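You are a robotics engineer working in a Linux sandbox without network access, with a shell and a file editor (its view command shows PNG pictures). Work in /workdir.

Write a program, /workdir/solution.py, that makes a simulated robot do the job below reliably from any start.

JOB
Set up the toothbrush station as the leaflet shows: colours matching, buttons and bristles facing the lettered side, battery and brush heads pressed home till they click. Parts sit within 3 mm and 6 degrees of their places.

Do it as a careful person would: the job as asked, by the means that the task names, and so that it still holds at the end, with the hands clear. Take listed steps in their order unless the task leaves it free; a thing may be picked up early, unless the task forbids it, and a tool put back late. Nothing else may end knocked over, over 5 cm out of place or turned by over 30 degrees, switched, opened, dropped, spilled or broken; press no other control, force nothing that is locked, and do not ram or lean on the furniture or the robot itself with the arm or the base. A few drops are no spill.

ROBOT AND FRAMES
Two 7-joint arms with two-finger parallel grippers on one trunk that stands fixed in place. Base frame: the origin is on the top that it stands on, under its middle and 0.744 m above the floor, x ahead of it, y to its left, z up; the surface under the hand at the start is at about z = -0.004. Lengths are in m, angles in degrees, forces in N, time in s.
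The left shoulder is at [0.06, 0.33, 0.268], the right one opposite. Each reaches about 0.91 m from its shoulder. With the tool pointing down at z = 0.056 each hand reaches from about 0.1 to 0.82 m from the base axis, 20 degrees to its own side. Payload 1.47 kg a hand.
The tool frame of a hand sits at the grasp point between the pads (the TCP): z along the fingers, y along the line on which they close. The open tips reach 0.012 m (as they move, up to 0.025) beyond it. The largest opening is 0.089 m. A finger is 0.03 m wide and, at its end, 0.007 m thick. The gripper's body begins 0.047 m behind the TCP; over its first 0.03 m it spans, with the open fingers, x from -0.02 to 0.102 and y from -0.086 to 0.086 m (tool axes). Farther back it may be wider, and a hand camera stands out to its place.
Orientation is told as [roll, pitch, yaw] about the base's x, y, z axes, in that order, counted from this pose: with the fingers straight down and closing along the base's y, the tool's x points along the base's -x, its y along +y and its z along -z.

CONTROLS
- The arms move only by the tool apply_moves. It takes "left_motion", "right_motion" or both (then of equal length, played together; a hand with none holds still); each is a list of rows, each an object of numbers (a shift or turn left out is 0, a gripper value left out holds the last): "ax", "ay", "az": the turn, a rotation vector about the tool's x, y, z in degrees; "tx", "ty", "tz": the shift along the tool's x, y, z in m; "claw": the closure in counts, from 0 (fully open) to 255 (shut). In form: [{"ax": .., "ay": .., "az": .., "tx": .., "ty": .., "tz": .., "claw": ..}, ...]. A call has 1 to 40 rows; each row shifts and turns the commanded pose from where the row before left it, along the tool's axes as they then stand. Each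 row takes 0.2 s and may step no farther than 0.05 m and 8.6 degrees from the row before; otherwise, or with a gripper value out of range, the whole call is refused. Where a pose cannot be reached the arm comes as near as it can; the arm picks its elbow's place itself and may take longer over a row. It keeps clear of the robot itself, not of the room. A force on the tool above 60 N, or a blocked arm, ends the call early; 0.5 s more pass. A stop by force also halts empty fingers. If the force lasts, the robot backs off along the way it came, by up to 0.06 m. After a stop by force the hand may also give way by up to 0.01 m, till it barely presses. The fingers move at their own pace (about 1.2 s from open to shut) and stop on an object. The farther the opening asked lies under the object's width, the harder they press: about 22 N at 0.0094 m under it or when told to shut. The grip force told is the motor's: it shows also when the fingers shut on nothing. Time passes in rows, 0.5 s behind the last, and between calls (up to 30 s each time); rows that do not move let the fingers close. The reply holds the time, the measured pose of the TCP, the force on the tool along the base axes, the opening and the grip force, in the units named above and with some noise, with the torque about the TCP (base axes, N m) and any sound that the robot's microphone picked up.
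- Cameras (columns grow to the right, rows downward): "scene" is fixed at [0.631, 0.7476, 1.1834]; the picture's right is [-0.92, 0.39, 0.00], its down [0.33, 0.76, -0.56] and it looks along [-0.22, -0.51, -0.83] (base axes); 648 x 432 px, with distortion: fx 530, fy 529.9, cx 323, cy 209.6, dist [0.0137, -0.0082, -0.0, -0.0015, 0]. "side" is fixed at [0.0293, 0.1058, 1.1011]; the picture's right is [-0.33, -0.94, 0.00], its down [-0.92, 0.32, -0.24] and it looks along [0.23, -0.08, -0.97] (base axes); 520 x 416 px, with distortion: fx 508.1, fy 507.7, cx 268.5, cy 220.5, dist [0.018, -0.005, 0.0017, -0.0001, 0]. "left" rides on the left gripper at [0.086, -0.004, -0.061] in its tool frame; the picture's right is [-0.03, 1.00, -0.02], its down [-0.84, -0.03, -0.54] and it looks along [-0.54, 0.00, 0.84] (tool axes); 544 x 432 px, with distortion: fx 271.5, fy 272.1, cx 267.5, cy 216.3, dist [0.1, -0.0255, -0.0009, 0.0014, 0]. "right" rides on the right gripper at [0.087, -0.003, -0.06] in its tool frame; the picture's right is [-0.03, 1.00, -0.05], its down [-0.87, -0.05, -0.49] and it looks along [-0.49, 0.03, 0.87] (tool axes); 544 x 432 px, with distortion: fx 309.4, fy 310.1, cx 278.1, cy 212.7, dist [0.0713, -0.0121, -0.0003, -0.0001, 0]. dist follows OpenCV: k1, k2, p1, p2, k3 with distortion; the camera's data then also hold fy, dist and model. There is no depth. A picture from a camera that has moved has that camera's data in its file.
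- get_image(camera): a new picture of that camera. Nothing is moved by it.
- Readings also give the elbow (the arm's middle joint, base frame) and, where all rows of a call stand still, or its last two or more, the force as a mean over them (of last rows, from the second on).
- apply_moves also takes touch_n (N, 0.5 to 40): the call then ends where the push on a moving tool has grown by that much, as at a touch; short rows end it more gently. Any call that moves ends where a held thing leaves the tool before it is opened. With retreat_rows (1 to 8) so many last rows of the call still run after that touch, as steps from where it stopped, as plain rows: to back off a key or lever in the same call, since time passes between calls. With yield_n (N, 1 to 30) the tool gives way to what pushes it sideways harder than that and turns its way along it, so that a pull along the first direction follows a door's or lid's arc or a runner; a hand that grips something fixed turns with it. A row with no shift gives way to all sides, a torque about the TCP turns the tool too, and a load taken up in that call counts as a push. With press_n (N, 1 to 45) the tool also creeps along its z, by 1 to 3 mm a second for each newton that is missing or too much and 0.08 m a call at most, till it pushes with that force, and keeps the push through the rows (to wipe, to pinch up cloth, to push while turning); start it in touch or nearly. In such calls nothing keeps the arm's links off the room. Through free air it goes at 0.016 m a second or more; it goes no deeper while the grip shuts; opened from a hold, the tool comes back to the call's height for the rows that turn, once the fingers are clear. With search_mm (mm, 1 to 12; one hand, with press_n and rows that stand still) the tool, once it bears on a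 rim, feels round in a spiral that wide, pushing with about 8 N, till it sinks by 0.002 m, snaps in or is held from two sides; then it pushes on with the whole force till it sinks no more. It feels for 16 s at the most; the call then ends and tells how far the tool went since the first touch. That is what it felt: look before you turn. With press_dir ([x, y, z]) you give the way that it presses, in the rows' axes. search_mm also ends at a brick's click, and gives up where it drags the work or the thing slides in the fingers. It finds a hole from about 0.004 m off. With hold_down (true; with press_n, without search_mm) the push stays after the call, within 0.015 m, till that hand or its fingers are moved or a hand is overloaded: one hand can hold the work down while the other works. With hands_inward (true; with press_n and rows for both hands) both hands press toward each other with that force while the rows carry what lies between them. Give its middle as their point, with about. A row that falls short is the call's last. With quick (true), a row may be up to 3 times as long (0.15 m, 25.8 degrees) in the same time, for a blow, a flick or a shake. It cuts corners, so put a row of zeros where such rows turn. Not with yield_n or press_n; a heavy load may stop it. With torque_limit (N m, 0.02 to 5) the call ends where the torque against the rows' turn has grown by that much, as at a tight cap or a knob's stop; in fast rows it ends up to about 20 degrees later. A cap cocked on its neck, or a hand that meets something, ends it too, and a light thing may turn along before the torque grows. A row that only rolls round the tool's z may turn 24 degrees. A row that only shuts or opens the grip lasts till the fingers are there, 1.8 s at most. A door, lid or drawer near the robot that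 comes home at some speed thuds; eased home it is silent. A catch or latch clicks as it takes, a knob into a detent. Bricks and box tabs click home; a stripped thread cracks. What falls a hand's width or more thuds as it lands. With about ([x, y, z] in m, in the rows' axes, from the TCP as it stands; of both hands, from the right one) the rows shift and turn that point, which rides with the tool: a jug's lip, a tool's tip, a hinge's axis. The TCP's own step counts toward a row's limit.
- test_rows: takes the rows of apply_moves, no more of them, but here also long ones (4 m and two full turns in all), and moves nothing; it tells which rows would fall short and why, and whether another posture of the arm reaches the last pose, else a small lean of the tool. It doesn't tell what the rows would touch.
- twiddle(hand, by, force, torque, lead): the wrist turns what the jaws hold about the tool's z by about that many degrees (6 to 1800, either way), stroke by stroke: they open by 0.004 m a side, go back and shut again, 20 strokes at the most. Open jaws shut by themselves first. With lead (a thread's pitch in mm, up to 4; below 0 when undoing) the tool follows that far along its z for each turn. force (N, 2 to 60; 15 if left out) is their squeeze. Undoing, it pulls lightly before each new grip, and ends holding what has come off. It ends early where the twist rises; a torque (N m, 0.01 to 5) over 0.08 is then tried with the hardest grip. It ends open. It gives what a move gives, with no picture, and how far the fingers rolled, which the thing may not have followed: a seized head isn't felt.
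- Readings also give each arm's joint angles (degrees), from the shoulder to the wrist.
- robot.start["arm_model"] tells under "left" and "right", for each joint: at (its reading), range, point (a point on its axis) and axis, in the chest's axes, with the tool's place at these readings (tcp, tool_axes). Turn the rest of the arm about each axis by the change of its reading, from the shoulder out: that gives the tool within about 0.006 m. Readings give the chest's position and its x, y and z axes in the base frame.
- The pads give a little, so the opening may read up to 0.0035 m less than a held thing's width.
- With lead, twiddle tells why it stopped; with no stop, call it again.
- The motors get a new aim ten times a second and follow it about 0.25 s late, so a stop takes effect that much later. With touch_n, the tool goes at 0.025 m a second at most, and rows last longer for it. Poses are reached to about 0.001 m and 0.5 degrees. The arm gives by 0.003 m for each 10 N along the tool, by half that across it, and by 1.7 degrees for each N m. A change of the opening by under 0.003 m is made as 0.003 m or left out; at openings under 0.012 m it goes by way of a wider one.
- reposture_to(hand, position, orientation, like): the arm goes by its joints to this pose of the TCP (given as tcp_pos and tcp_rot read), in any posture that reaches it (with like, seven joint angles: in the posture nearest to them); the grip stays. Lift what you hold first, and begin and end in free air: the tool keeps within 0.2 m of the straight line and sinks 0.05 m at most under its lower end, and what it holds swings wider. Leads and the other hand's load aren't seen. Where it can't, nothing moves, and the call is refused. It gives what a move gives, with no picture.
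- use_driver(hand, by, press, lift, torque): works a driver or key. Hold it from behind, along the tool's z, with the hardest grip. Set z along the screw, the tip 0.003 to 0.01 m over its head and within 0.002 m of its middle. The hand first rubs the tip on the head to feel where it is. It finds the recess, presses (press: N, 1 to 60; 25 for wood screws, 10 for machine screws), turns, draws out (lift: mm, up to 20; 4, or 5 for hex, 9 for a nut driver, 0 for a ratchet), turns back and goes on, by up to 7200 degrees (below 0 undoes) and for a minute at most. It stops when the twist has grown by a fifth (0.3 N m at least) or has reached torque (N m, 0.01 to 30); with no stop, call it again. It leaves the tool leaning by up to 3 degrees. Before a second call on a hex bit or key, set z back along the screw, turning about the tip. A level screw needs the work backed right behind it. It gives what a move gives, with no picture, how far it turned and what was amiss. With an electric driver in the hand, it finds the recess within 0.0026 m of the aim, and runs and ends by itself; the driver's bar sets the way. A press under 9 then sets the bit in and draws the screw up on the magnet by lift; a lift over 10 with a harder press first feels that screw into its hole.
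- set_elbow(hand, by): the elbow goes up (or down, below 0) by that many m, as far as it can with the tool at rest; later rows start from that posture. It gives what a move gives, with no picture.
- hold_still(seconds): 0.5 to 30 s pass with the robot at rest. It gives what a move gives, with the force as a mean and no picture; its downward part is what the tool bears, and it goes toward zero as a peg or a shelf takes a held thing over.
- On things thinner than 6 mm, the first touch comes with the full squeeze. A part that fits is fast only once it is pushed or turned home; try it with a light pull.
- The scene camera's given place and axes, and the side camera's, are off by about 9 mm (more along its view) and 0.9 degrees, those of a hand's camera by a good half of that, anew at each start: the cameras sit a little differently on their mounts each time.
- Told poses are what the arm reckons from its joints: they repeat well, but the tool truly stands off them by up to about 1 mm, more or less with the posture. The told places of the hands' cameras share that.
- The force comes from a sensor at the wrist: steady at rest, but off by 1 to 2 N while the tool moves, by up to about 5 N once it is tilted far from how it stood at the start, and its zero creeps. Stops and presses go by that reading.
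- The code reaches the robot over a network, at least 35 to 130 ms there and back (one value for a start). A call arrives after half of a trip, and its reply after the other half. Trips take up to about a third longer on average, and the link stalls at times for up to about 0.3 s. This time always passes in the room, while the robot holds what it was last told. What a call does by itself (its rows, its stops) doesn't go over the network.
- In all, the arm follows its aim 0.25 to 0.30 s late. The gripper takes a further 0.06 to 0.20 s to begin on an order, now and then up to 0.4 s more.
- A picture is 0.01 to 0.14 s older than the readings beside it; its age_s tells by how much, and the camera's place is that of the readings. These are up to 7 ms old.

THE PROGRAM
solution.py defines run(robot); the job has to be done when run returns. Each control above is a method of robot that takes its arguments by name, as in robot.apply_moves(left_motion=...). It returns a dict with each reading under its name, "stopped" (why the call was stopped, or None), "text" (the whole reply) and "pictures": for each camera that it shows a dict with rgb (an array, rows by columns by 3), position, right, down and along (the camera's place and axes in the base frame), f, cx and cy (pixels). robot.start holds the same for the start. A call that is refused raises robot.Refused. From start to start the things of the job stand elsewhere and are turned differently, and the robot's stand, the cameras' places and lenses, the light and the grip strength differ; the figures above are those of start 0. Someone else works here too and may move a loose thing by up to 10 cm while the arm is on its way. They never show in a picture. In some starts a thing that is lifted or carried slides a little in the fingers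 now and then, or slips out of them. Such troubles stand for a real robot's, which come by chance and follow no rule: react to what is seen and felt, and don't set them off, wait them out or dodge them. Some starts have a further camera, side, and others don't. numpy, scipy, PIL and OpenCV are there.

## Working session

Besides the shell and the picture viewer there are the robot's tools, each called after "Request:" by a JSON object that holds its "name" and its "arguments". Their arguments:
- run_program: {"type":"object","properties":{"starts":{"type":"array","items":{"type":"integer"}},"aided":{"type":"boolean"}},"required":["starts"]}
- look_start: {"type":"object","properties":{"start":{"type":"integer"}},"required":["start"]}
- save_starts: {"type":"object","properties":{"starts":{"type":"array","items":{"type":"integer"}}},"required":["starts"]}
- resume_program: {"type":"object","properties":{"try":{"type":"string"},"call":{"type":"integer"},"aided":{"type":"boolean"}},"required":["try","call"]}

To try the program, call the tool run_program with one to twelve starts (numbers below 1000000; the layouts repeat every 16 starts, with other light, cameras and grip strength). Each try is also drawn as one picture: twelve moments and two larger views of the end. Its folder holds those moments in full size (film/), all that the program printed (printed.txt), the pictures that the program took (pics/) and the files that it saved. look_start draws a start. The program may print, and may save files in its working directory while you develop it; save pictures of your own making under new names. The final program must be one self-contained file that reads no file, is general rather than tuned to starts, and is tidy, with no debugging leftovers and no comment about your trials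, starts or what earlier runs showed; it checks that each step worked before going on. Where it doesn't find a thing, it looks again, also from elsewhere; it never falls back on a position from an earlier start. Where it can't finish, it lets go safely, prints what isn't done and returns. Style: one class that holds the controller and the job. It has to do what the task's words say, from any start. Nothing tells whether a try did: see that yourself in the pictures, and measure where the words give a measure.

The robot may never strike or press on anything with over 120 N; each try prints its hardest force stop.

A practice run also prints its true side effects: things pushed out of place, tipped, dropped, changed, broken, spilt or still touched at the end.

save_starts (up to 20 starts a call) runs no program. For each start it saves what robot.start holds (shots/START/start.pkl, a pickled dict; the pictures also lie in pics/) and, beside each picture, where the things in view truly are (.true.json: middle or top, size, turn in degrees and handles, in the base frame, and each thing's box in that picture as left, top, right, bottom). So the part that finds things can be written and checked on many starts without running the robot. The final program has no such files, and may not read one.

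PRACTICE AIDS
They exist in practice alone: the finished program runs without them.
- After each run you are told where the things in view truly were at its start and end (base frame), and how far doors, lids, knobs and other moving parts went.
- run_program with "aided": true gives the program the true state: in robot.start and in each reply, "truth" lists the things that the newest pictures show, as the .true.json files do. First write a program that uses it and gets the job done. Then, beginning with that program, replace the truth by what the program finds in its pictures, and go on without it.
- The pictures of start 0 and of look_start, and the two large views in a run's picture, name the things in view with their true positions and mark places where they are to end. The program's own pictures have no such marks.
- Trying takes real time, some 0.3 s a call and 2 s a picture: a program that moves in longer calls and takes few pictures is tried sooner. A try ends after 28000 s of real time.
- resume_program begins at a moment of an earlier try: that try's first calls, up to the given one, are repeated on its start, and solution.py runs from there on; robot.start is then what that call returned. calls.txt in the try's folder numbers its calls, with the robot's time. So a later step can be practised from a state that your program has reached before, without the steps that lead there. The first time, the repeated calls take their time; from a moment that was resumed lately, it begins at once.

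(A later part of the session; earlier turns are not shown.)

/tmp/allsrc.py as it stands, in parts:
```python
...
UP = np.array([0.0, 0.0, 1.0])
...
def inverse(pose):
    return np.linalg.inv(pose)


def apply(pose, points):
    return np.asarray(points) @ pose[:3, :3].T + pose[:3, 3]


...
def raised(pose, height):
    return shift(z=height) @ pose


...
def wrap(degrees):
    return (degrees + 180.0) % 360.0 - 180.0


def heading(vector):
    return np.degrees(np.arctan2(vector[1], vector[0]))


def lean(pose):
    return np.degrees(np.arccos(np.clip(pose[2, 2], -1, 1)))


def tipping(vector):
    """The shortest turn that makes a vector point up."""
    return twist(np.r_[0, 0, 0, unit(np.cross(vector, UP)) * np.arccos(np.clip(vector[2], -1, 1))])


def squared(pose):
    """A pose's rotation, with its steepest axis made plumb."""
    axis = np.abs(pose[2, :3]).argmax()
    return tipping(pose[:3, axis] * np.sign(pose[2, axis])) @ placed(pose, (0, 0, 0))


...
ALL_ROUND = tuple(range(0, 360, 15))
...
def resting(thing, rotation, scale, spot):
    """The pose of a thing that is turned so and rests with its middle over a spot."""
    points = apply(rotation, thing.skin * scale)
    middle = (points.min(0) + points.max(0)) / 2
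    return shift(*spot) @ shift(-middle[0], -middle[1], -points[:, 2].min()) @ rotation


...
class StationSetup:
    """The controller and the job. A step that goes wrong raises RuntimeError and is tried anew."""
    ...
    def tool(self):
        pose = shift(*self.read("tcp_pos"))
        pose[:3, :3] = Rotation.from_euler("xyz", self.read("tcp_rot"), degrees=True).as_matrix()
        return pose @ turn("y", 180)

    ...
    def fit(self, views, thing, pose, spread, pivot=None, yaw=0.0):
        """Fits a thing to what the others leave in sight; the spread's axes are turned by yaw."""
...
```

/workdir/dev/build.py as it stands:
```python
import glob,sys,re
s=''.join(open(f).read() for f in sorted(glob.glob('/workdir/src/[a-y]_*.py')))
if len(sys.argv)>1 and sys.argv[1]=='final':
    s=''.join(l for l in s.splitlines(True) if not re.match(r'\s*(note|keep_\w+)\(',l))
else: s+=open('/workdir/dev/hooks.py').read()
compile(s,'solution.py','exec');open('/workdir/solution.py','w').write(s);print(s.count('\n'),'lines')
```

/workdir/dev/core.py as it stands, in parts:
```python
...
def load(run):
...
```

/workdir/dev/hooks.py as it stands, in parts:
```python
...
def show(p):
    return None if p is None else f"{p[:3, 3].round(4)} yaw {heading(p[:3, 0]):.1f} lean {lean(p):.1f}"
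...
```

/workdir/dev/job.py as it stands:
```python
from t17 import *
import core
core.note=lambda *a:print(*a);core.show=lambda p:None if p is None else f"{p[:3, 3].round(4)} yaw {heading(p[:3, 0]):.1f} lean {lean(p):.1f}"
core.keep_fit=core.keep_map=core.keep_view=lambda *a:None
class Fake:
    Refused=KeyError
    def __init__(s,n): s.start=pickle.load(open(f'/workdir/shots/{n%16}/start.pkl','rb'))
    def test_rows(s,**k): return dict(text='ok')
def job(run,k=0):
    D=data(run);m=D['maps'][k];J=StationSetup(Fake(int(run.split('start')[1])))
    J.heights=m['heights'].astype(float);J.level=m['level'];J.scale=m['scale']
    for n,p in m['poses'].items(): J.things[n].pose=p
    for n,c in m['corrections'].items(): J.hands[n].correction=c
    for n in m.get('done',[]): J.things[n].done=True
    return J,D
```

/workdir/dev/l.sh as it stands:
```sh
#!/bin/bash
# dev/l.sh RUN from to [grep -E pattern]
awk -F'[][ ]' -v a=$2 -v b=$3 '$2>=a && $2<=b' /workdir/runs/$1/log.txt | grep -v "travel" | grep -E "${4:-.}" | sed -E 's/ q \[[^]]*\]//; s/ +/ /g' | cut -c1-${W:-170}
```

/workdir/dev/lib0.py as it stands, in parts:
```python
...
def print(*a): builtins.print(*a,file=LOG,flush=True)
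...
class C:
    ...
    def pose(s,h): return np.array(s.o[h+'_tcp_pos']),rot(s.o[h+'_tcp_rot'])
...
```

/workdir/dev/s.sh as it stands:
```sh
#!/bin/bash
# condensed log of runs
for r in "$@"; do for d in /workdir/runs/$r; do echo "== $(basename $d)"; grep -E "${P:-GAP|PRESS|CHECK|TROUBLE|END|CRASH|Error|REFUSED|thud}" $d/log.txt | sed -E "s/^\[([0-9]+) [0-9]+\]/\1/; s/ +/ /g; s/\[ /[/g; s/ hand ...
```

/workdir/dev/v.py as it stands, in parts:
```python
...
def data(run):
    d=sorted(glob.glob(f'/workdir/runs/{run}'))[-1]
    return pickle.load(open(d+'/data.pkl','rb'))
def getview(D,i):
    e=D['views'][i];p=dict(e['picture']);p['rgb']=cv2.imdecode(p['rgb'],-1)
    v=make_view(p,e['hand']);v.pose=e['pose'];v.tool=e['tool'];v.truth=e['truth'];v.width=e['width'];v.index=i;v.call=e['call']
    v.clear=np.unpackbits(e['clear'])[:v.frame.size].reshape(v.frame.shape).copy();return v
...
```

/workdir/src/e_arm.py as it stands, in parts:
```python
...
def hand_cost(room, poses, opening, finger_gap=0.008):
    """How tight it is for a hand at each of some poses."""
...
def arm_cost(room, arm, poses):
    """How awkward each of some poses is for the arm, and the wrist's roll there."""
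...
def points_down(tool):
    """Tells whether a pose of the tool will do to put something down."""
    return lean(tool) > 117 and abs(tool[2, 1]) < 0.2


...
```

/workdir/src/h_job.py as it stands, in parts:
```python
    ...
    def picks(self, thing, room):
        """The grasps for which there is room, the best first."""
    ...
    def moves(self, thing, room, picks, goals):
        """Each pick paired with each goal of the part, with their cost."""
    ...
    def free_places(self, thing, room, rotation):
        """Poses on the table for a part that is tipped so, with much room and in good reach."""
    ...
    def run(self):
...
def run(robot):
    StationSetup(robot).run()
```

```bash
cd /workdir && ls runs | tail; W=260 dev/l.sh 012_start0 618 640 | head -50; grep -n "^\[62[4-9]\|^\[63[0-2]" runs/012_start0/log.txt | cut -c1-330
```

```text
009_start12
010_start0
010_start1
010_start3
010_start8
011_start1
012_start0
012_start2
012_start3
012_start8
[619 1074] . apply r 7 [0.3537, 0.1266, 0.3067] [0.1, -7.2, -81.3] F [-0.5, 1.5, -0.7] w 0.0887 
[620 1074] truth brush head [0.356, 0.107, 0.19] 155.0 0
[622 1078] . apply r 11 [0.3726, 0.1154, 0.3063] [0.2, -7.2, -151.2] F [-0.9, 0.9, -0.8] w 0.0887 
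[623 1078] fit 192 base [120, 121] q 0.65 sh 0.80 d [0.4 0.2 0. ] [ 0. -0. -0.] [ 0.302 0.1052 -0.0028] yaw 153.8 lean 0.0
[623 1078] fit 193 pink handle [120, 121] q 0.61 sh 2.00 d [-0.3 -0.2 -0. ] [ 0. -0. 0.] [0.3547 0.105 0.0179] yaw 152.0 lean 0.0
[623 1078] fit 194 pink handle's head [120, 121] q 0.64 sh 2.00 d [ 0.1 -0.2 -1.2] [ 0.3 -0.1 1.4] [0.3548 0.1048 0.1516] yaw 155.3 lean 0.3
[623 1078] fit 195 pink handle's head [120, 121] q 0.61 sh 2.00 d [ 0.1 0.2 -6.1] [-0.4 -0.3 2.5] [0.3548 0.1051 0.1531] yaw 156.4 lean 0.5
[623 1078] fit 196 pink handle's head [120, 121] q 0.39 sh 2.00 d [ 0.2 0.7 -2.8] [ 0.6 -0.4 1.2] [0.3549 0.1057 0.1691] yaw 155.0 lean 0.7
[623 1078] fit 197 pink handle's head [120, 121] q 0.58 sh 2.00 d [ 0.1 -0.1 -0.1] [ 0.3 -0.2 3.6] [0.3548 0.1049 0.1528] yaw -172.6 lean 0.3
[623 1078] fit 198 pink handle's head [120, 121] q 0.50 sh 2.00 d [ 1.2 0.8 -0.4] [-0.9 -0.3 -6.6] [0.3559 0.1057 0.1525] yaw -152.7 lean 1.0
[623 1078] fit 199 pink handle's head [120, 121] q 0.60 sh 2.00 d [ 0.1 -0.3 -1. ] [ 0. -0.7 -1.7] [0.3548 0.1047 0.1518] yaw -117.9 lean 0.7
[623 1078] fit 200 pink handle's head [120, 121] q 0.57 sh 2.00 d [-0. -0.5 -0.7] [-0.7 -1.6 -7.5] [0.3547 0.1045 0.1522] yaw -93.6 lean 1.7
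[623 1078] fit 201 pink handle's head [120, 121] q 0.60 sh 2.00 d [ 0.1 -0.5 -0.6] [-1.1 -1.2 0.6] [0.3548 0.1045 0.1523] yaw -55.5 lean 1.6
[623 1078] fit 202 pink handle's head [120, 121] q 0.59 sh 2.00 d [ 0.1 -0.2 -0.7] [-0.5 0. 1.9] [0.3548 0.1048 0.1522] yaw -24.3 lean 0.5
[623 1078] fit 203 pink handle's head [120, 121] q 0.62 sh 2.00 d [ 0.1 -0.1 -0.2] [-0.5 0.3 -2.6] [0.3548 0.1048 0.1527] yaw 1.2 lean 0.5
[623 1078] fit 204 pink handle's head [120, 121] q 0.57 sh 2.00 d [ 0.1 -0.1 -0.1] [-0.3 0.4 -1.7] [0.3548 0.1049 0.1528] yaw 32.2 lean 0.5
[623 1078] fit 205 pink handle's head [120, 121] q 0.58 sh 2.00 d [ 0.2 -0.3 -0.4] [-0.6 0.7 -2.9] [0.3549 0.1047 0.1525] yaw 60.9 lean 0.9
[623 1078] fit 206 pink handle's head [120, 121] q 0.53 sh 2.00 d [ 0.2 -0.1 0.1] [-0. 0.2 -2. ] [0.3549 0.1049 0.153 ] yaw 91.8 lean 0.2
[623 1078] fit 207 pink handle's head [120, 121] q 0.53 sh 2.00 d [ 0.2 -0.1 -0.4] [-0.3 0.1 -0.2] [0.3549 0.1049 0.1524] yaw 123.6 lean 0.3
[623 1078] CHECK pink handle's head 0.64 [ 0.1 -0.2 -1.2] 0.3 1.4
[623 1078] STATE
[624 1078] test right hand would fall short: row 10, 11, 12, 13, 14, 15, 16, 17, 18, 19, 20 (row 10: the arm is stretched; short by 0.032 m and 8.0 degrees; another posture of the arm reaches the last pose)
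[625 1081] . apply r 4 [0.3798, 0.1191, 0.4217] [0.1, -7.1, -151.1] F [-0.9, 0.6, -0.5] w 0.0887 
[626 1081] REFUSED reposture_to it found no way there; nothing moved
[627 1081] REFUSED reposture_to it found no way there; nothing moved
[627 1081] STATE
[628 1082] . apply r 1 [0.3797, 0.1189, 0.4223] [0.2, -7.1, -151.1] F [-0.6, 1.1, -0.3] w 0.0887 
[629 1082] test right hand would fall short: row 4, 5, 6, 7, 8 (row 4: the arm is stretched; short by 0.011 m and 3.0 degrees; another posture of the arm reaches the last pose)
[630 1084] . apply r 3 [0.3796, 0.1185, 0.425] [0.1, -7.0, -151.1] F [-0.8, 1.1, -0.3] w 0.0887 
[630 1084] STATE
[631 1085] . apply r 1 [0.3791, 0.1176, 0.4256] [0.2, -7.1, -151.1] F [-0.9, 1.0, -0.7] w 0.0887 
[632 1085] test right hand would fall short: row 3, 4, 5, 6, 7, 8, 9 (row 3: the arm is stretched; short by 0.031 m and 8.0 degrees; another posture of the arm reaches the last pose)
[633 1088] . apply r 3 [0.379, 0.1177, 0.4258] [0.1, -7.1, -151.1] F [-0.8, 0.9, -0.5] w 0.0887 
[633 1088] STATE
[634 1088] . apply r 1 [0.379, 0.1177, 0.4258] [0.1, -7.1, -151.1] F [-0.8, 0.7, -0.7] w 0.0887 
[635 1088] test right hand would fall short: row 3, 4, 5, 6, 7, 8, 9 (row 3: the arm is stretched; short by 0.031 m and 8.0 degrees; another posture of the arm reaches the last pose)
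[636 1091] . apply r 3 [0.379, 0.1177, 0.4258] [0.1, -7.1, -151.1] F [-0.8, 0.9, -0.6] w 0.0887 
[636 1091] STATE
[637 1092] . apply r 1 [0.3788, 0.1176, 0.4264] [0.1, -7.0, -151.1] F [0.2, 1.1, -1.0] w 0.0887 
[638 1092] test right hand would fall short: row 2, 3, 4, 5, 6, 7, 8, 9 (row 2: the arm is stretched; short by 0.01 m and 3.0 degrees; another posture of the arm reaches the last pose)
[639 1095] . apply r 3 [0.3786, 0.1175, 0.4267] [0.1, -6.9, -151.1] F [-0.9, 1.3, -0.8] w 0.0887 
[639 1095] STATE
[640 1096] . apply r 1 [0.3784, 0.1176, 0.4278] [0.0, -6.9, -151.1] F [-0.6, 1.2, -0.6] w 0.0887 
868:[624 1078]    test right hand would fall short: row 10, 11, 12, 13, 14, 15, 16, 17, 18, 19, 20 (row 10: the arm is stretched; short by 0.032 m and 8.0 degrees; another posture of the arm reaches the last pose)
869:[625 1081]     . apply r 4  [0.3798, 0.1191, 0.4217] [0.1, -7.1, -151.1] F [-0.9, 0.6, -0.5] w 0.0887 q [ 51  37   7  30  -1 119  27] 
870:[626 1081] REFUSED reposture_to it found no way there; nothing moved
871:[627 1081] REFUSED reposture_to it found no way there; nothing moved
872:[627 1081] TROUBLE the arm does not reach its goal attempt>step>move_on>locate>close_in>close_views>look_at>travel
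873:[627 1081] STATE
874:[628 1082]     . apply r 1  [0.3797, 0.1189, 0.4223] [0.2, -7.1, -151.1] F [-0.6, 1.1, -0.3] w 0.0887 q [ 51  38   7  28  -1 120  27] 
875:[628 1082] travel 0.2 0.423 drift 7.0 spin -215
876:[629 1082]    test right hand would fall short: row 4, 5, 6, 7, 8 (row 4: the arm is stretched; short by 0.011 m and 3.0 degrees; another posture of the arm reaches the last pose)
877:[630 1084]     . apply r 3  [0.3796, 0.1185, 0.425] [0.1, -7.0, -151.1] F [-0.8, 1.1, -0.3] w 0.0887 q [ 51  41   7  22  -1 123  27] 
878:[630 1084] TROUBLE the hand was stopped on its way attempt>step>move_on>locate>close_in>close_views>look_at>travel>go
879:[630 1084] STATE
880:[631 1085]     . apply r 1  [0.3791, 0.1176, 0.4256] [0.2, -7.1, -151.1] F [-0.9, 1.0, -0.7] w 0.0887 q [ 51  40   6  25  -1 122  27] 
881:[631 1085] travel 0.2 0.426 drift 6.0 spin -215
882:[632 1085]    test right hand would fall short: row 3, 4, 5, 6, 7, 8, 9 (row 3: the arm is stretched; short by 0.031 m and 8.0 degrees; another posture of the arm reaches the last pose)
```

```bash
cd /workdir && grep -n "PLAN blue handle" runs/012_start3/log.txt | head -3; n=$(grep "PLAN blue handle" runs/012_start3/log.txt | head -1 | sed -E 's/^\[([0-9]+).*/\1/'); W=200 dev/l.sh 012_start3 $n $((n+20)) | head -50; python - <<'E'
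import pickle,numpy as np
s=pickle.load(open('/workdir/shots/0/start.pkl','rb'))
m=s['arm_model']['right']
for k in m: print(k, m[k])
E
```

```text
321:[251 443] PLAN blue handle cost 3.7 pitch -15 spin 150 open 0.043 [0.4292 0.1595 0.0185] yaw -170.6 lean 0.0
[251 443] PLAN blue handle cost 3.7 pitch -15 spin 150 open 0.043 [0.4292 0.1595 0.0185] yaw -170.6 lean 0.0
[252 453] . apply l 1 [0.2362, 0.2862, 0.2136] [0.1, -7.1, 110.3] F [-0.2, -0.1, -0.2] w 0.0428 
[253 455] . apply l 3 [0.236, 0.2862, 0.2647] [0.1, -7.1, 110.3] F [-0.2, -0.2, 0.3] w 0.0428 
[254 458] . repos l 0 [0.2282, 0.3277, 0.2554] [-0.1, -15.1, -155.1] F [-0.5, 0.0, -0.5] w 0.0428 
[256 459] . apply l 3 [0.2257, 0.3266, 0.1969] [-0.1, -15.1, -155.2] F [-0.3, 0.0, -0.3] w 0.0428 
[257 459] fit 48 blue handle [50] q 0.75 sh 1.00 d [ 0.2 0.4 -0. ] [-0. 0. -0.] [ 0.22 0.3244 -0.0026] yaw -35.3 lean 0.0
[258 463] . apply l 3 {'touch_n': 6} [0.2262, 0.327, 0.113] [-0.1, -15.1, -155.2] F [-0.5, -0.1, -0.3] w 0.0428 
[259 464] . apply l 1 [0.2261, 0.327, 0.113] [-0.1, -15.1, -155.2] F [-0.5, 0.1, -0.2] w 0.0223 
[259 464] gripped 0.0253 0.0223
[260 465] . apply l 1 [0.2262, 0.3271, 0.1439] [-0.1, -15.2, -155.2] F [-0.5, 0.3, -0.5] w 0.0192 
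[262 475] . apply l 25 [0.4316, 0.1469, 0.1865] [-1.8, -14.8, 69.5] F [-2.9, 0.4, 30.0] w 0.0195 
[262 475] STATE
[263 476] . apply l 1 [0.4269, 0.1524, 0.2076] [-0.4, -14.8, 69.4] F [-0.2, -0.2, -1.3] w 0.0195 
[263 476] TROUBLE the hand was stopped on its way attempt>step>free_hand>go
[263 476] STATE
[264 476] . apply l 1 [0.4274, 0.152, 0.2476] [-0.3, -14.9, 69.4] F [0.1, -0.4, -1.3] w 0.0195 
[268 483] . apply l 11 [0.4607, -0.048, 0.1427] [-0.1, -15.0, 89.1] F [-0.9, 0.0, 8.0] w 0.0195 
[269 483] truth blue toothbrush handle [0.459, -0.045, 0.074] -144.0 3
[269 483] fit 49 blue handle [51] q 0.26 sh 0.56 d [-1.7 -0.5 -0. ] [ 0.1 -0.1 1.3] [ 0.4593 -0.0419 0.0271] yaw -149.6 lean 0.2
[269 483] fit 50 blue handle [51] q 0.26 sh 0.55 d [-1.6 -1.3 1.6] [-0.4 0.2 1.6] [ 0.4594 -0.0427 0.0287] yaw -149.3 lean 0.4
[270 484] . apply l 1 [0.4622, -0.0512, 0.1426] [0.2, -14.8, 88.3] F [-5.6, 0.8, 35.3] w 0.0195 
[270 484] TROUBLE the hand was stopped on its way attempt>step>free_hand>set_down>go
[270 484] STATE
[271 485] . apply l 1 [0.4606, -0.0448, 0.1591] [0.1, -15.3, 88.1] F [0.0, -0.3, -0.6] w 0.0195 
[271 485] TROUBLE the hand was stopped on its way attempt>step>free_hand>go
[271 485] STATE
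at [16.86, 15.14, 21.89, 84.73, -5.66, 81.2, -141.11]
range [[-175.0, 175.0], [-116.0, 118.0], [-175.0, 175.0], [-3.0, 181.0], [-175.0, 175.0], [-95.0, 178.0], [-175.0, 175.0]]
point [[0.06, -0.33, 0.0], [0.06, -0.33, 0.0], [0.1332, -0.3078, 0.2829], [0.1726, -0.2754, 0.2701], [0.4499, -0.0613, 0.2941], [0.4499, -0.0613, 0.2941], [0.509, -0.0136, 0.1971]]
axis [[0.0, 0.0, 1.0], [-0.29, 0.957, 0.0], [0.25, 0.0757, 0.9653], [-0.6135, 0.7837, 0.0974], [0.7689, 0.6209, -0.1527], [-0.6283, 0.778, 0.0], [0.0002, 0.0002, -1.0]]
slides [False, False, False, False, False, False, False]
tcp [0.5091, -0.0135, 0.0473]
tool_axes [[-1.0, -0.0005, -0.0002], [-0.0005, 1.0, 0.0002], [0.0002, 0.0002, -1.0]]
```

```bash
cd /workdir && P="PLAN|TROUBLE|search battery|STATE" dev/s.sh 012_start2 | cut -c1-2200; W=150 dev/l.sh 012_start2 0 400 "truth batt" | head; cat dev/t17.py | head -20; cat dev/v.py
```

```text
== 012_start2
0 STATE|60 search battery [0, 1, 2, 3, 4, 5, 6, 7, 8, 9, 10, 11, 12, 13] 1.24 [0.4928 -0.3048 0.004 ] yaw 139.0 lean 90.0|82 STATE|92 search battery [20, 21] 0.94 [0.4921 -0.3045 0.0053] yaw 138.6 lean 90.0|94 PLAN battery cost 3.2 pitch -30 spin 128 open 0.082 [0.5339 -0.2524 0.0053] yaw 118.6 lean 90.0|108 STATE|115 search battery [24, 25] 1.13 [0.5342 -0.2526 0.0092] yaw 119.1 lean 99.0|117 PLAN battery cost 2.4 pitch -15 spin -171 open 0.082 [0.5538 -0.2523 0.0053] yaw 119.2 lean 90.0|133 STATE|140 search battery [28, 29] 1.03 [0.5554 -0.252 0.0053] yaw 118.2 lean 90.0|142 PLAN battery cost 1.6 pitch -15 spin 15 open 0.082 [0.5539 -0.2525 0.0053] yaw 118.2 lean 90.0|156 STATE|163 search battery [32, 33] 1.03 [0.556 -0.2521 0.0053] yaw 118.0 lean 90.0|165 PLAN battery cost 1.6 pitch -15 spin 7 open 0.082 [0.5539 -0.2526 0.0053] yaw 118.0 lean 90.0|179 STATE|186 search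 battery [36, 37] 1.2 [0.5557 -0.2515 0.0088] yaw 118.1 lean 102.0|188 PLAN battery cost 2.9 pitch -30 spin 1 open 0.082 [0.1934 -0.4883 0.0053] yaw 58.1 lean 90.0|202 STATE|211 search battery [40, 41] 1.44 [0.1877 -0.4854 0.0053] yaw 58.3 lean 90.0|213 PLAN battery cost 3.0 pitch 30 spin -101 open 0.05 [0.1605 -0.0242 0.0053] yaw 178.3 lean 90.0|229 STATE|238 search battery [44, 45] 1.37 [0.1577 -0.0242 0.0053] yaw 178.2 lean 90.0|240 PLAN battery cost 0.8 pitch 0 spin 92 open 0.05 [0.4505 0.1518 0.0053] yaw 138.2 lean 90.0|254 STATE|264 search battery [48, 49] 1.12 [0.4513 0.1498 0.0053] yaw 137.8 lean 90.0|266 PLAN battery cost 0.6 pitch 0 spin 105 open 0.05 [0.4506 0.1517 0.0053] yaw 137.8 lean 90.0|280 STATE|287 search battery [52, 53] 1.18 [0.4491 0.151 0.0053] yaw 138.1 lean 90.0|289 PLAN battery cost 0.6 pitch 0 spin -17 open 0.05 [0.4505 0.1517 0.0053] yaw 138.1 lean 90.0|303 STATE|310 search battery [56, 57] 1.13 [0.4518 0.15 0.0053] yaw 137.9 lean 90.0|312 PLAN battery cost 0.6 pitch 0 spin -101 open 0.05 [0.4506 0.1517 0.0053] yaw 137.9 lean 90.0|326 STATE|333 search battery [60, 61] 1.09 [0.4521 0.1496 0.0053] yaw 137.7 lean 90.0|335 PLAN battery cost 0.6 pitch 0 spin 68 open 0.05 [0.4506 0.1517 0.0053] yaw 137.7 lean 90.0|349 STATE|356 search battery [64, 65] 1.11 [0.4532 0.1494 0.0
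[7 14] truth battery pack [0.482, -0.317, 0.004] -41.0 90
[104 190] truth battery pack [0.519, -0.26, 0.028] -62.0 90
[112 200] truth battery pack [0.518, -0.262, 0.004] -61.0 90
[129 234] truth battery pack [0.537, -0.262, 0.028] -62.0 81
[137 242] truth battery pack [0.54, -0.261, 0.004] -61.0 90
[152 272] truth battery pack [0.538, -0.262, 0.029] -61.0 90
[160 282] truth battery pack [0.54, -0.261, 0.004] -62.0 90
[175 312] truth battery pack [0.537, -0.262, 0.029] -62.0 90
[183 321] truth battery pack [0.539, -0.261, 0.004] -62.0 90
[198 356] truth battery pack [0.174, -0.477, 0.029] -122.0 78
from v import *
import core
P={t.name:t for t in make_parts()}
def model(x):
    n=x['name']
    for k,m in (('battery','battery'),('timer','timer'),('floss','floss'),('cup','cup'),('head',"blue handle's head")):
        if k in n: return P[m]
    if 'handle' in n or 'collar' in n: return P[n.split()[0]+' '+n.split()[-1]]
def true_pose(x,s):
    t=model(x);return shift(*x['centre'])@turn('z',x['yaw'])@shift(z=-t.skin[:,2].max()/2*s)
def masked(D,i,s):
    v=getview(D,i)
    seen={}
    for j in range(i+1):
        for x in D['views'][j]['truth']:
            if model(x) and ('head' not in x['name'] or j==i): seen[x['name']+(str(x['centre']) if 'head' in x['name'] else '')]=x
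    for x in seen.values():
        sk=model(x).skin
        if 'handle' in x['name'] and x['centre'][2]<0.105: sk=sk[sk[:,2]>0.022]
        blank(v,v.clear,apply(true_pose(x,s),sk*s),4)
# viewer: python dev/v.py RUN fits 3 4 5 | views 10 11 | map 0
import sys
sys.path.insert(0,'/workdir/dev')
from core import *
def data(run):
    d=sorted(glob.glob(f'/workdir/runs/{run}'))[-1]
    return pickle.load(open(d+'/data.pkl','rb'))
def getview(D,i):
    e=D['views'][i];p=dict(e['picture']);p['rgb']=cv2.imdecode(p['rgb'],-1)
    v=make_view(p,e['hand']);v.pose=e['pose'];v.tool=e['tool'];v.truth=e['truth'];v.width=e['width'];v.index=i;v.call=e['call']
    v.clear=np.unpackbits(e['clear'])[:v.frame.size].reshape(v.frame.shape).copy();return v
def fit_images(run,ids,size=380):
    D=data(run);ims=[];lab=[]
    for k in ids:
        f=D['fits'][k]
        for i in f['views']:
            v=getview(D,i);v.image=v.image*np.where(v.clear[...,None]>0,1,np.array([1,.85,.7],np.float32))
            box=None
            if f['name']=='base':
                x,y=project(v,apply(v.tool,UP*0.05))[0].astype(int);box=[max(x-110,0),max(y-110,0),x+110,y+80]
            ims.append(overlay(v,[([Record(**s) for s in f['solids']],f['pose'],f['scale'])],zoom=-size,pad=25,box=box));lab.append(f"{k}/{i} {f['name']} {f['quality']:.2f}")
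    return ims,lab
if __name__=='__main__' and ':' in sys.argv[1]:
    ims=[];lab=[]
    for a in sys.argv[1:]:
        r,ids=a.split(':');i,l=fit_images(r.replace('_','_start'),map(int,ids.split(',')));ims+=i;lab+=l
    mosaic(ims,'/workdir/viz/v.png',cols=min(4,len(ims)),labels=lab)
elif __name__=='__main__':
    D=data(sys.argv[1]);ims=[];lab=[];mode=sys.argv[2];ids=[int(a) for a in sys.argv[3:]]
    if mode=='fits': pass
    elif mode=='views':
        mosaic([getview(D,i).image for i in ids],'/workdir/viz/v.png',cols=min(3,len(ids)),labels=ids,gain=1.3,scale=1 if len(ids)>1 else 2)
    elif mode=='map':
        m=D['maps'][ids[0]];im=np.dstack([np.clip(m['heights'].astype(float)*600+80*(m['heights']>0),0,255)]*3).astype(np.uint8)
        for t in make_parts()+[Record(name='base',skin=skin(BASE,.005))]:
            if m['poses'][t.name] is not None: im[footprint(apply(m['poses'][t.name],t.skin*m['scale']),0.001)]=(0,255,0)
        mosaic([im.transpose(1,0,2)[::-1,::-1]],'/workdir/viz/v.png',cols=1,scale=1.6)
```

```bash
cd /workdir && cat >> dev/job.py <<'E'
import zlib
def state(run,call):
    D=data(run);J=StationSetup(Fake(int(run.split('start')[1])))
    s=pickle.loads(zlib.decompress(D['states'][call]));vars(J).update(s['job']);J.heights=s['heights'].astype(float);J.hands=s['hands'];J.hand=J.hands[s['hand']]
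    J.dropped=s['dropped'] and J.things[s['dropped']];J.load=s['load'] and Record(**dict(s['load'],thing=J.things[s['load']['thing']]));J.reading=s['reading']
    for k,t in s['things'].items(): vars(J.things[k]).update(t)
    return J,D
E
cat > dev/t30.py <<'E'
from job import *
J,D=state('012_start2',280)
t=J.things['battery'];print(J.hand.name,core.show(t.pose))
t.pose=resting(t,squared(t.pose),J.scale,(0.44,0.14,J.level))
room=J.room(t);picks=J.picks(t,room)
rot=squared(t.pose);rot=tipping(rot[:3,2])@rot
for p in picks: print(round(p.cost,1),p.pitch,round(p.width,3),round(wrap(heading(-p.tool[:3,0])-heading(t.pose[:3,2]))),round(lean(rot@inverse(t.pose)@p.tool)),points_down(rot@inverse(t.pose)@p.tool)) if abs(p.pitch)>=30 and p.opening-p.width>0.015 else 0
able=[p for p in picks if points_down(rot@inverse(t.pose)@p.tool)]
m=sorted(J.moves(t,room,able[:6],J.free_places(t,room,rot)),key=lambda m:m.cost)
for x in m[:5]:
    print(round(x.cost,1),x.pitch,core.show(x.goal),x.poses[1][:3,3],hand_cost(room,x.poses[1][None],x.width+.009),arm_cost(room,J.hand.arm,x.poses[1][None]))
E
python dev/build.py; cd dev; python t30.py
```

```text
1838 lines
left [0.4503 0.1515 0.006 ] yaw 138.0 lean 89.9
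2.9 30 0.064 -180 60 False
3.0 30 0.032 90 90 False
3.3 30 0.064 0 120 True
3.5 30 0.032 90 90 False
3.6 30 0.064 -180 60 False
3.9 30 0.064 0 120 True
5.0 42 0.064 0 132 True
5.2 -30 0.064 0 60 False
5.3 42 0.064 -180 48 False
5.6 42 0.064 0 132 True
5.9 42 0.064 -180 48 False
6.6 -30 0.064 0 60 False
7.5 -40 0.064 0 50 False
8.1 -40 0.064 0 50 False
36.3 42 [ 0.16   -0.04   -0.0046] yaw 18.0 lean 0.0 [ 0.1653 -0.0563  0.0179] [30.8334] (array([0.0004]), array([1.2743]))
36.3 42 [ 0.18    0.48   -0.0046] yaw 178.0 lean 0.0 [0.1806 0.4972 0.0179] [30.8334] (array([0.0481]), array([6.9465]))
36.4 42 [ 0.18    0.48   -0.0046] yaw -162.0 lean 0.0 [0.1747 0.4963 0.0179] [30.8334] (array([0.1222]), array([9.7075]))
36.4 42 [ 0.16   -0.04   -0.0046] yaw 78.0 lean 0.0 [ 0.1768 -0.0436  0.0179] [30.8334] (array([0.2122]), array([22.437]))
36.5 42 [ 0.36    0.22   -0.0046] yaw 38.0 lean 0.0 [0.3706 0.2065 0.0179] [30.8334] (array([0.0466]), array([-10.7412]))
```

```bash
cd /workdir && python - <<'E'
import json,glob
for n in range(16):
    seen={}
    for f in glob.glob(f'shots/{n}/**/*.true.json',recursive=True):
        d=json.load(open(f)); d=d if isinstance(d,list) else d.get('things',d)
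        for x in d: seen[x['name']+(str(x['centre']) if 'head' in x['name'] else '')]=x
    kit=('battery','timer','floss','cup','head','handle','collar','station')
    print(n,[ (x['name'],x['tilt']) for x in seen.values() if any(k in x['name'] for k in kit) and x.get('tilt',0)>10],[(x['name'][:12],[round(c,2) for c in x['centre'][:2]],round(x['size'][2],2)) for x in seen.values() if not any(k in x['name'] for k in kit) and 'centre' in x and 'size' in x and x['centre'][2]>-0.05], [[round(c,2) for c in x['centre'][:2]]+[x['yaw']] for x in seen.values() if 'station' in x['name']])
E
```

```text
0 [('battery pack', 90)] [('lid', [0.73, -0.21], 0.04), ('leaflet', [0.66, 0.11], 0.26)] [[0.3, 0.1, 156.0]]
1 [('battery pack', 90)] [('leaflet', [0.56, 0.04], 0.26), ('lid', [0.64, 0.39], 0.01)] [[0.22, 0.0, -130.0]]
2 [('battery pack', 90)] [('lid', [0.73, -0.29], 0.04), ('leaflet', [0.64, 0.07], 0.26)] [[0.28, 0.07, -52.0]]
3 [('battery pack', 90)] [('lid', [0.69, -0.18], 0.04), ('leaflet', [0.62, 0.14], 0.27)] [[0.33, 0.12, -171.0]]
4 [('battery pack', 90)] [('lid', [0.7, -0.32], 0.04), ('laundry dete', [0.7, -0.32], 0.28)] [[0.24, -0.01, 165.0]]
5 [('battery pack', 90)] [('lid', [0.67, -0.41], 0.04), ('leaflet', [0.63, -0.06], 0.24)] [[0.21, -0.05, -86.0]]
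6 [('battery pack', 90)] [('lid', [0.59, 0.4], 0.01)] [[0.26, 0.05, -80.0]]
7 [('battery pack', 90)] [('leaflet', [0.67, -0.15], 0.27), ('lid', [0.66, -0.47], 0.04)] [[0.28, -0.08, 177.0]]
8 [('battery pack', 90)] [('lid', [0.68, -0.39], 0.04), ('laundry dete', [0.68, -0.39], 0.28)] [[0.2, 0.07, 85.0]]
9 [('battery pack', 90)] [('laundry dete', [0.61, -0.44], 0.28), ('leaflet', [0.63, -0.08], 0.26)] [[0.3, -0.06, -1.0]]
10 [('battery pack', 90)] [('lid', [0.67, -0.32], 0.04), ('laundry dete', [0.67, -0.32], 0.28), ('leaflet', [0.61, 0.07], 0.26)] [[0.33, 0.06, -90.0]]
11 [('battery pack', 90)] [('parts bin', [0.39, -0.64], 0.12), ('leaflet', [0.59, -0.12], 0.27)] [[0.32, -0.09, -162.0]]
12 [('battery pack', 90)] [('leaflet', [0.65, -0.07], 0.27), ('lid', [0.69, -0.41], 0.04)] [[0.2, -0.04, 73.0]]
13 [('battery pack', 90)] [('lid', [0.68, -0.26], 0.04), ('laundry dete', [0.68, -0.26], 0.28)] [[0.19, -0.02, -84.0]]
14 [('battery pack', 90)] [('lid', [0.63, -0.43], 0.04), ('laundry dete', [0.63, -0.43], 0.28)] [[0.2, -0.12, 2.0]]
15 [('battery pack', 90)] [('leaflet', [0.64, 0.08], 0.25), ('lid', [0.68, -0.33], 0.04)] [[0.32, 0.1, -90.0]]
```

```bash
cd /workdir && for r in 012_start0 012_start3 012_start8 010_start1; do grep -E "PLAN batt|truth batt" runs/$r/log.txt | cut -c1-130; done
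```

```text
[7 12]    truth battery pack [0.351, -0.316, 0.007] 148.0 90
[94 170] PLAN battery cost 5.8 pitch -30 spin 180 open 0.083 [ 0.44   -0.3    -0.0028] yaw 168.4 lean 0.0
[106 199]    truth battery pack [0.44, -0.301, 0.034] -12.0 1
[116 211]    truth battery pack [0.44, -0.301, 0.012] -12.0 0
[121 216] PLAN battery cost 1.3 pitch 0 spin 90 open 0.038 [0.3564 0.0363 0.0179] yaw -23.4 lean 0.0
[134 241]    truth battery pack [0.447, -0.298, 0.012] -20.0 0
[145 254] PLAN battery cost 1.0 pitch 0 spin 90 open 0.038 [0.3564 0.0363 0.0179] yaw -23.4 lean 0.0
[160 282]    truth battery pack [0.452, -0.129, 0.012] -20.0 0
[186 324] PLAN battery cost 0.4 pitch 0 spin -90 open 0.038 [0.3562 0.0366 0.0179] yaw 156.6 lean 0.0
[196 343]    truth battery pack [0.356, 0.037, 0.056] -23.0 0
[241 412]    truth battery pack [0.351, 0.035, 0.033] -26.0 0
[7 13]    truth battery pack [0.231, -0.325, 0.007] 167.0 90
[94 182] PLAN battery cost 7.6 pitch -30 spin -23 open 0.084 [ 0.26   -0.04   -0.0026] yaw 106.9 lean 0.0
[104 208]    truth battery pack [0.258, -0.04, 0.037] -73.0 1
[112 220]    truth battery pack [0.259, -0.04, 0.013] -73.0 0
[117 226] PLAN battery cost 0.6 pitch 0 spin -90 open 0.038 [0.4111 0.0904 0.0185] yaw -170.7 lean 0.0
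[127 252]    truth battery pack [0.41, 0.09, 0.056] 9.0 0
[143 270]    truth battery pack [0.411, 0.09, 0.034] 9.0 1
[7 13]    truth battery pack [0.393, -0.371, 0.01] -45.0 90
[125 210] PLAN battery cost 3.6 pitch -30 spin -67 open 0.086 [ 0.487  -0.0249  0.01  ] yaw 155.2 lean 90.0
[135 242]    truth battery pack [0.481, -0.04, 0.034] -25.0 90
[143 252]    truth battery pack [0.48, -0.04, 0.01] -25.0 90
[148 261] PLAN battery cost 6.8 pitch -30 spin -177 open 0.086 [ 0.46   -0.14   -0.0004] yaw 174.5 lean 0.0
[158 287]    truth battery pack [0.46, -0.14, 0.042] -6.0 0
[166 300]    truth battery pack [0.461, -0.137, 0.016] -6.0 0
[171 304] PLAN battery cost 0.5 pitch 0 spin 90 open 0.039 [ 0.1456 -0.0009  0.0211] yaw 85.1 lean 0.0
[181 326]    truth battery pack [0.145, -0.002, 0.06] 85.0 0
[183 327]    truth battery pack [0.147, 0.0, 0.062] 85.0 1
[201 346]    truth battery pack [0.146, -0.001, 0.037] 85.0 0
[7 13]    truth battery pack [0.453, -0.365, 0.008] -140.0 90
[94 168] PLAN battery aside cost 10.5 pitch -30 spin -105 open 0.084 [ 0.18   -0.5    -0.0021] yaw -60.6 lean 0.0
[105 192]    truth battery pack [0.181, -0.5, 0.035] 119.0 1
[115 204]    truth battery pack [0.18, -0.5, 0.013] 120.0 0
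[120 208] PLAN battery home cost 2.7 pitch -15 spin -90 open 0.039 [0.3006 0.0337 0.0186] yaw -129.9 lean 0.0
[133 232]    truth battery pack [0.302, 0.032, 0.055] -130.0 0
[135 234]    truth battery pack [0.301, 0.034, 0.05] -130.0 1
[145 258]    truth battery pack [0.3, 0.03, 0.035] -131.0 1
```

```bash
cd /workdir && cat > dev/t31.py <<'E'
from job import *
for run in ('012_start3','012_start0','012_start8'):
    D=data(run);F=D['fits'];calls=sorted(D['states'])
    for k in range(len(F)-1):
        a,b=F[k],F[k+1]
        if len(a['views'])==1 and a['views']==b['views'] and a['name']==b['name'] and np.allclose(a['before'],b['before']):
            v=getview(D,a['views'][0]);J,_=state(run,max(c for c in calls if c<=v.call));t=J.things[a['name']];t.done=False
            J.load=Record(thing=t,pose=inverse(v.tool)@a['before'],width=v.width)
            yaw=heading(v.tool[:3,1])-90;pads=apply(inverse(J.load.pose),UP*0.015);rolls=3*(t.spins==ALL_ROUND!=t.twins)
            fs=[J.fit([v],t,raised(a['before'],-d),(3,.7,4,0,4,rolls),pads,yaw) for d in np.arange(0,0.045,0.008)]
            print(run[4:],k,a['name'][-12:],f"w{v.width*1e3:.1f} firm {a['quality']:.2f} |",' '.join(f"{(f.pose-a['before'])[2,3]*1e3:.0f}:{f.quality:.2f}/{f.share:.1f}" for f in fs),flush=True)
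E
cd dev; time python t31.py
```

```text
start3 1 battery w67.3 firm 0.98 | -1:0.98/0.6 -4:0.98/0.6 -13:0.81/0.8 -30:0.15/0.9 -30:0.64/1.0 -33:0.62/1.0
start3 7 battery w20.8 firm 0.78 | -0:0.79/0.5 -2:0.75/0.5 -9:0.43/0.6 -21:0.45/0.8 -28:0.35/1.0 -36:0.31/1.0
start3 17 timer w21.7 firm 0.48 | 0:0.48/0.7 0:0.48/0.7 -14:0.24/0.7 -24:0.04/0.7 -26:0.19/0.8 -40:0.00/1.0
start3 27 floss w15.2 firm 0.55 | -2:0.65/0.3 -2:0.66/0.3 -7:0.56/0.4 -28:0.21/0.8 -30:0.20/0.8 -31:0.21/0.8
start3 36 cup w52.4 firm 0.84 | 0:0.85/0.7 -2:0.82/0.7 -15:0.61/0.8 -24:0.55/0.9 -36:0.50/1.0 -40:0.51/1.0
start3 49 blue handle w19.5 firm 0.26 | 2:0.26/0.5 -5:0.30/0.6 -15:0.36/0.8 -26:0.38/0.8 -31:0.40/0.8 -38:0.32/0.9
start3 51 blue handle w19.5 firm 0.28 | -0:0.26/0.6 -5:0.34/0.7 -13:0.33/0.7 -29:0.26/0.8 -35:0.31/0.9 -44:0.25/1.0
start3 53 blue handle w19.5 firm 0.26 | -1:0.23/0.6 -11:0.27/0.7 -15:0.26/0.7 -24:0.26/0.8 -35:0.23/0.9 -45:0.27/1.0
start3 55 blue handle w20.1 firm 0.26 | 0:0.24/0.6 -9:0.30/0.7 -10:0.31/0.7 -25:0.23/0.9 -30:0.24/0.9 -38:0.22/0.9
start3 57 blue handle w20.1 firm 0.34 | 0:0.34/0.6 -12:0.34/0.7 -16:0.39/0.8 -25:0.34/0.8 -26:0.36/0.8 -34:0.31/0.9
start3 59 blue handle w20.1 firm 0.35 | 2:0.38/0.5 -9:0.42/0.7 -15:0.41/0.8 -24:0.40/0.8 -29:0.37/0.8 -36:0.34/0.9
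start3 61 blue handle w20.1 firm 0.52 | 0:0.54/0.5 -9:0.54/0.7 -22:0.53/0.8 -28:0.52/0.8 -31:0.52/0.8 -37:0.47/0.9
start3 63 blue handle w20.1 firm 0.67 | -2:0.66/0.6 -13:0.62/0.7 -22:0.71/0.8 -24:0.70/0.8 -32:0.72/0.9 -37:0.77/0.9
start3 65 blue handle w20.1 firm 0.68 | -2:0.64/0.6 -14:0.62/0.7 -23:0.71/0.8 -24:0.71/0.8 -31:0.72/0.9 -38:0.76/0.9
start0 2 battery w65.7 firm 0.86 | 0:0.86/0.6 -6:0.96/0.6 -18:0.84/0.8 -24:0.76/0.9 -27:0.71/1.0 -40:0.60/1.0
start0 23 battery w20.8 firm 0.84 | -1:0.82/0.6 0:0.85/0.5 -14:0.52/0.7 -16:0.43/0.7 -32:0.41/1.0 -37:0.42/1.0
start0 26 battery w20.8 firm 0.84 | 0:0.85/0.5 0:0.85/0.5 -18:0.47/0.8 -26:0.43/0.9 -26:0.47/0.9 -35:0.36/1.0
start0 29 battery w20.8 firm 0.83 | 0:0.84/0.5 -2:0.78/0.6 -15:0.41/0.8 -16:0.41/0.8 -26:0.36/0.9 -37:0.37/1.0
start0 38 timer w21.1 firm 0.37 | 1:0.39/0.7 -0:0.36/0.7 -13:0.24/0.7 -24:0.00/0.7 -25:0.20/0.8 -42:0.01/1.0
start0 46 floss w15.2 firm 0.58 | 0:0.55/0.3 -2:0.55/0.3 -8:0.39/0.4 -22:0.30/0.6 -24:0.28/0.6 -40:0.09/0.6
start0 54 cup w51.5 firm 0.80 | -1:0.90/0.8 -1:0.90/0.7 -15:0.63/0.8 -24:0.56/1.0 -27:0.54/1.0 -35:0.39/1.0
start0 57 cup w51.5 firm 0.88 | -0:0.89/0.7 -0:0.89/0.7 -14:0.66/0.8 -24:0.58/1.0 -33:0.51/1.0 -35:0.52/1.0
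start0 70 blue handle w22.0 firm 0.57 | -2:0.58/0.7 -6:0.57/0.7 -16:0.48/0.8 -23:0.37/0.8 -31:0.42/0.8 -33:0.32/0.9
start0 73 blue handle w22.0 firm 0.59 | -5:0.58/0.7 -11:0.53/0.8 -16:0.48/0.8 -26:0.43/0.8 -32:0.40/0.8 -42:0.28/1.0
start0 95 pink handle w22.0 firm 0.52 | -2:0.54/0.7 -4:0.55/0.7 -18:0.35/0.8 -26:0.31/0.8 -33:0.30/0.8 -37:0.27/0.9
start0 117 green handle w22.0 firm 0.34 | -3:0.37/0.7 -6:0.26/0.7 -13:0.25/0.7 -25:0.15/0.8 -33:0.16/0.8 -37:0.14/0.9
start0 138 blue collar w17.7 firm 0.43 | -1:0.47/0.6 -2:0.48/0.6 -16:0.07/0.7 -21:0.04/0.8 -37:0.30/1.0 -41:0.44/1.0
start0 147 pink collar w17.7 firm 0.89 | -2:0.95/0.6 -3:0.89/0.6 -16:0.15/0.8 -20:0.13/0.8 -38:0.33/1.0 -41:0.47/1.0
start0 156 green collar w17.7 firm 0.85 | -1:0.87/0.7 -3:0.85/0.7 -5:0.80/0.7 -24:0.14/0.9 -31:0.16/0.8 -41:0.48/0.8
start0 166 andle's head w10.5 firm 0.48 | -4:0.53/0.7 -6:0.52/0.7 -14:0.30/0.7 -23:0.33/0.8 -31:0.34/0.9 -34:0.35/0.9
start0 169 andle's head w10.5 firm 0.54 | -4:0.57/0.7 -6:0.56/0.7 -13:0.42/0.8 -24:0.31/0.8 -26:0.31/0.8 -35:0.29/0.9
start0 189 andle's head w10.5 firm 0.35 | -1:0.39/0.7 -11:0.35/0.7 -16:0.30/0.7 -25:0.33/0.9 -31:0.33/0.9 -41:0.34/1.0
start8 9 cup w54.1 firm 0.80 | -2:0.83/0.7 -2:0.83/0.7 -10:0.68/0.8 -17:0.57/0.8 -31:0.49/1.0 -42:0.45/1.0
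start8 15 battery w68.5 firm 0.91 | -0:0.89/0.6 -0:0.61/0.6 -21:0.34/1.0 -22:0.35/1.0 -38:0.34/1.0 -35:0.30/1.0
start8 21 battery w67.8 firm 0.82 | -1:0.99/0.6 -6:0.98/0.6 -10:0.90/0.7 -14:0.87/0.8 -26:0.54/1.0 -38:0.58/1.0
start8 28 battery w21.1 firm 0.61 | -1:0.75/0.5 -1:0.74/0.5 -14:0.50/0.6 -25:0.42/0.8 -31:0.42/0.9 -39:0.42/0.9
start8 31 battery w21.1 firm 0.80 | 0:0.82/0.5 -0:0.80/0.5 -16:0.52/0.6 -28:0.39/0.8 -28:0.41/0.9 -39:0.38/0.9
start8 42 timer w22.1 firm 0.65 | 0:0.71/0.7 0:0.71/0.7 -6:0.35/0.7 -24:0.00/0.8 -32:0.00/0.9 -40:0.00/1.0
start8 49 timer w22.1 firm 0.48 | 1:0.57/0.7 1:0.56/0.7 -12:0.24/0.7 -24:0.01/0.6 -25:0.19/0.8 -40:0.00/0.9
start8 60 floss w15.7 firm 0.22 | 0:0.24/0.3 -9:0.37/0.4 -14:0.33/0.4 -24:0.27/0.5 -31:0.24/0.7 -39:0.21/0.7
start8 63 floss w15.7 firm 0.23 | -7:0.37/0.4 -9:0.34/0.4 -11:0.24/0.4 -23:0.34/0.5 -32:0.19/0.8 -38:0.22/0.8
start8 66 floss w15.7 firm 0.40 | -1:0.41/0.4 -1:0.40/0.4 -11:0.22/0.5 -22:0.18/0.8 -31:0.17/0.8 -40:0.15/0.9
start8 76 cup w52.8 firm 0.77 | -0:0.77/0.7 -0:0.77/0.7 -17:0.58/0.8 -26:0.57/0.9 -33:0.50/1.0 -40:0.52/1.0
start8 87 blue handle w22.7 firm 0.53 | 1:0.54/0.7 -5:0.54/0.7 -17:0.48/0.8 -18:0.48/0.8 -29:0.40/0.8 -35:0.29/0.9
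start8 107 pink handle w25.0 firm 0.49 | -2:0.50/0.8 -10:0.50/0.8 -14:0.46/0.8 -22:0.37/0.9 -29:0.41/0.9 -39:0.34/1.0
start8 129 green handle w25.0 firm 0.37 | -1:0.38/0.7 -9:0.39/0.8 -10:0.40/0.8 -22:0.33/0.9 -25:0.33/0.9 -36:0.26/1.0
start8 149 blue collar w17.9 firm 0.70 | -1:0.76/0.5 -2:0.71/0.5 -14:0.15/0.7 -17:0.11/0.7 -36:0.13/1.0 -40:0.21/1.0
start8 158 pink collar w17.9 firm 0.67 | -1:0.71/0.5 -2:0.65/0.5 -14:0.12/0.7 -18:0.09/0.8 -35:0.10/1.0 -40:0.14/1.0
start8 167 green collar w18.2 firm 0.37 | -2:0.43/0.5 -12:0.16/0.7 -15:0.16/0.7 -19:0.16/0.8 -39:0.16/1.0 -40:0.12/1.0
start8 178 andle's head w10.9 firm 0.69 | 0:0.70/0.6 -1:0.69/0.6 -5:0.53/0.6 -18:0.28/0.7 -30:0.29/0.9 -35:0.31/0.9
start8 199 andle's head w10.9 firm 0.76 | 0:0.77/0.6 -2:0.62/0.6 -5:0.55/0.6 -21:0.43/0.9 -29:0.33/0.9 -36:0.36/0.9
start8 219 andle's head w10.9 firm 0.70 | -0:0.72/0.6 -1:0.72/0.6 -7:0.43/0.7 -23:0.38/0.9 -32:0.28/0.9 -35:0.28/0.9
real	0m11.419s
user	0m11.447s
sys	0m0.761s
```

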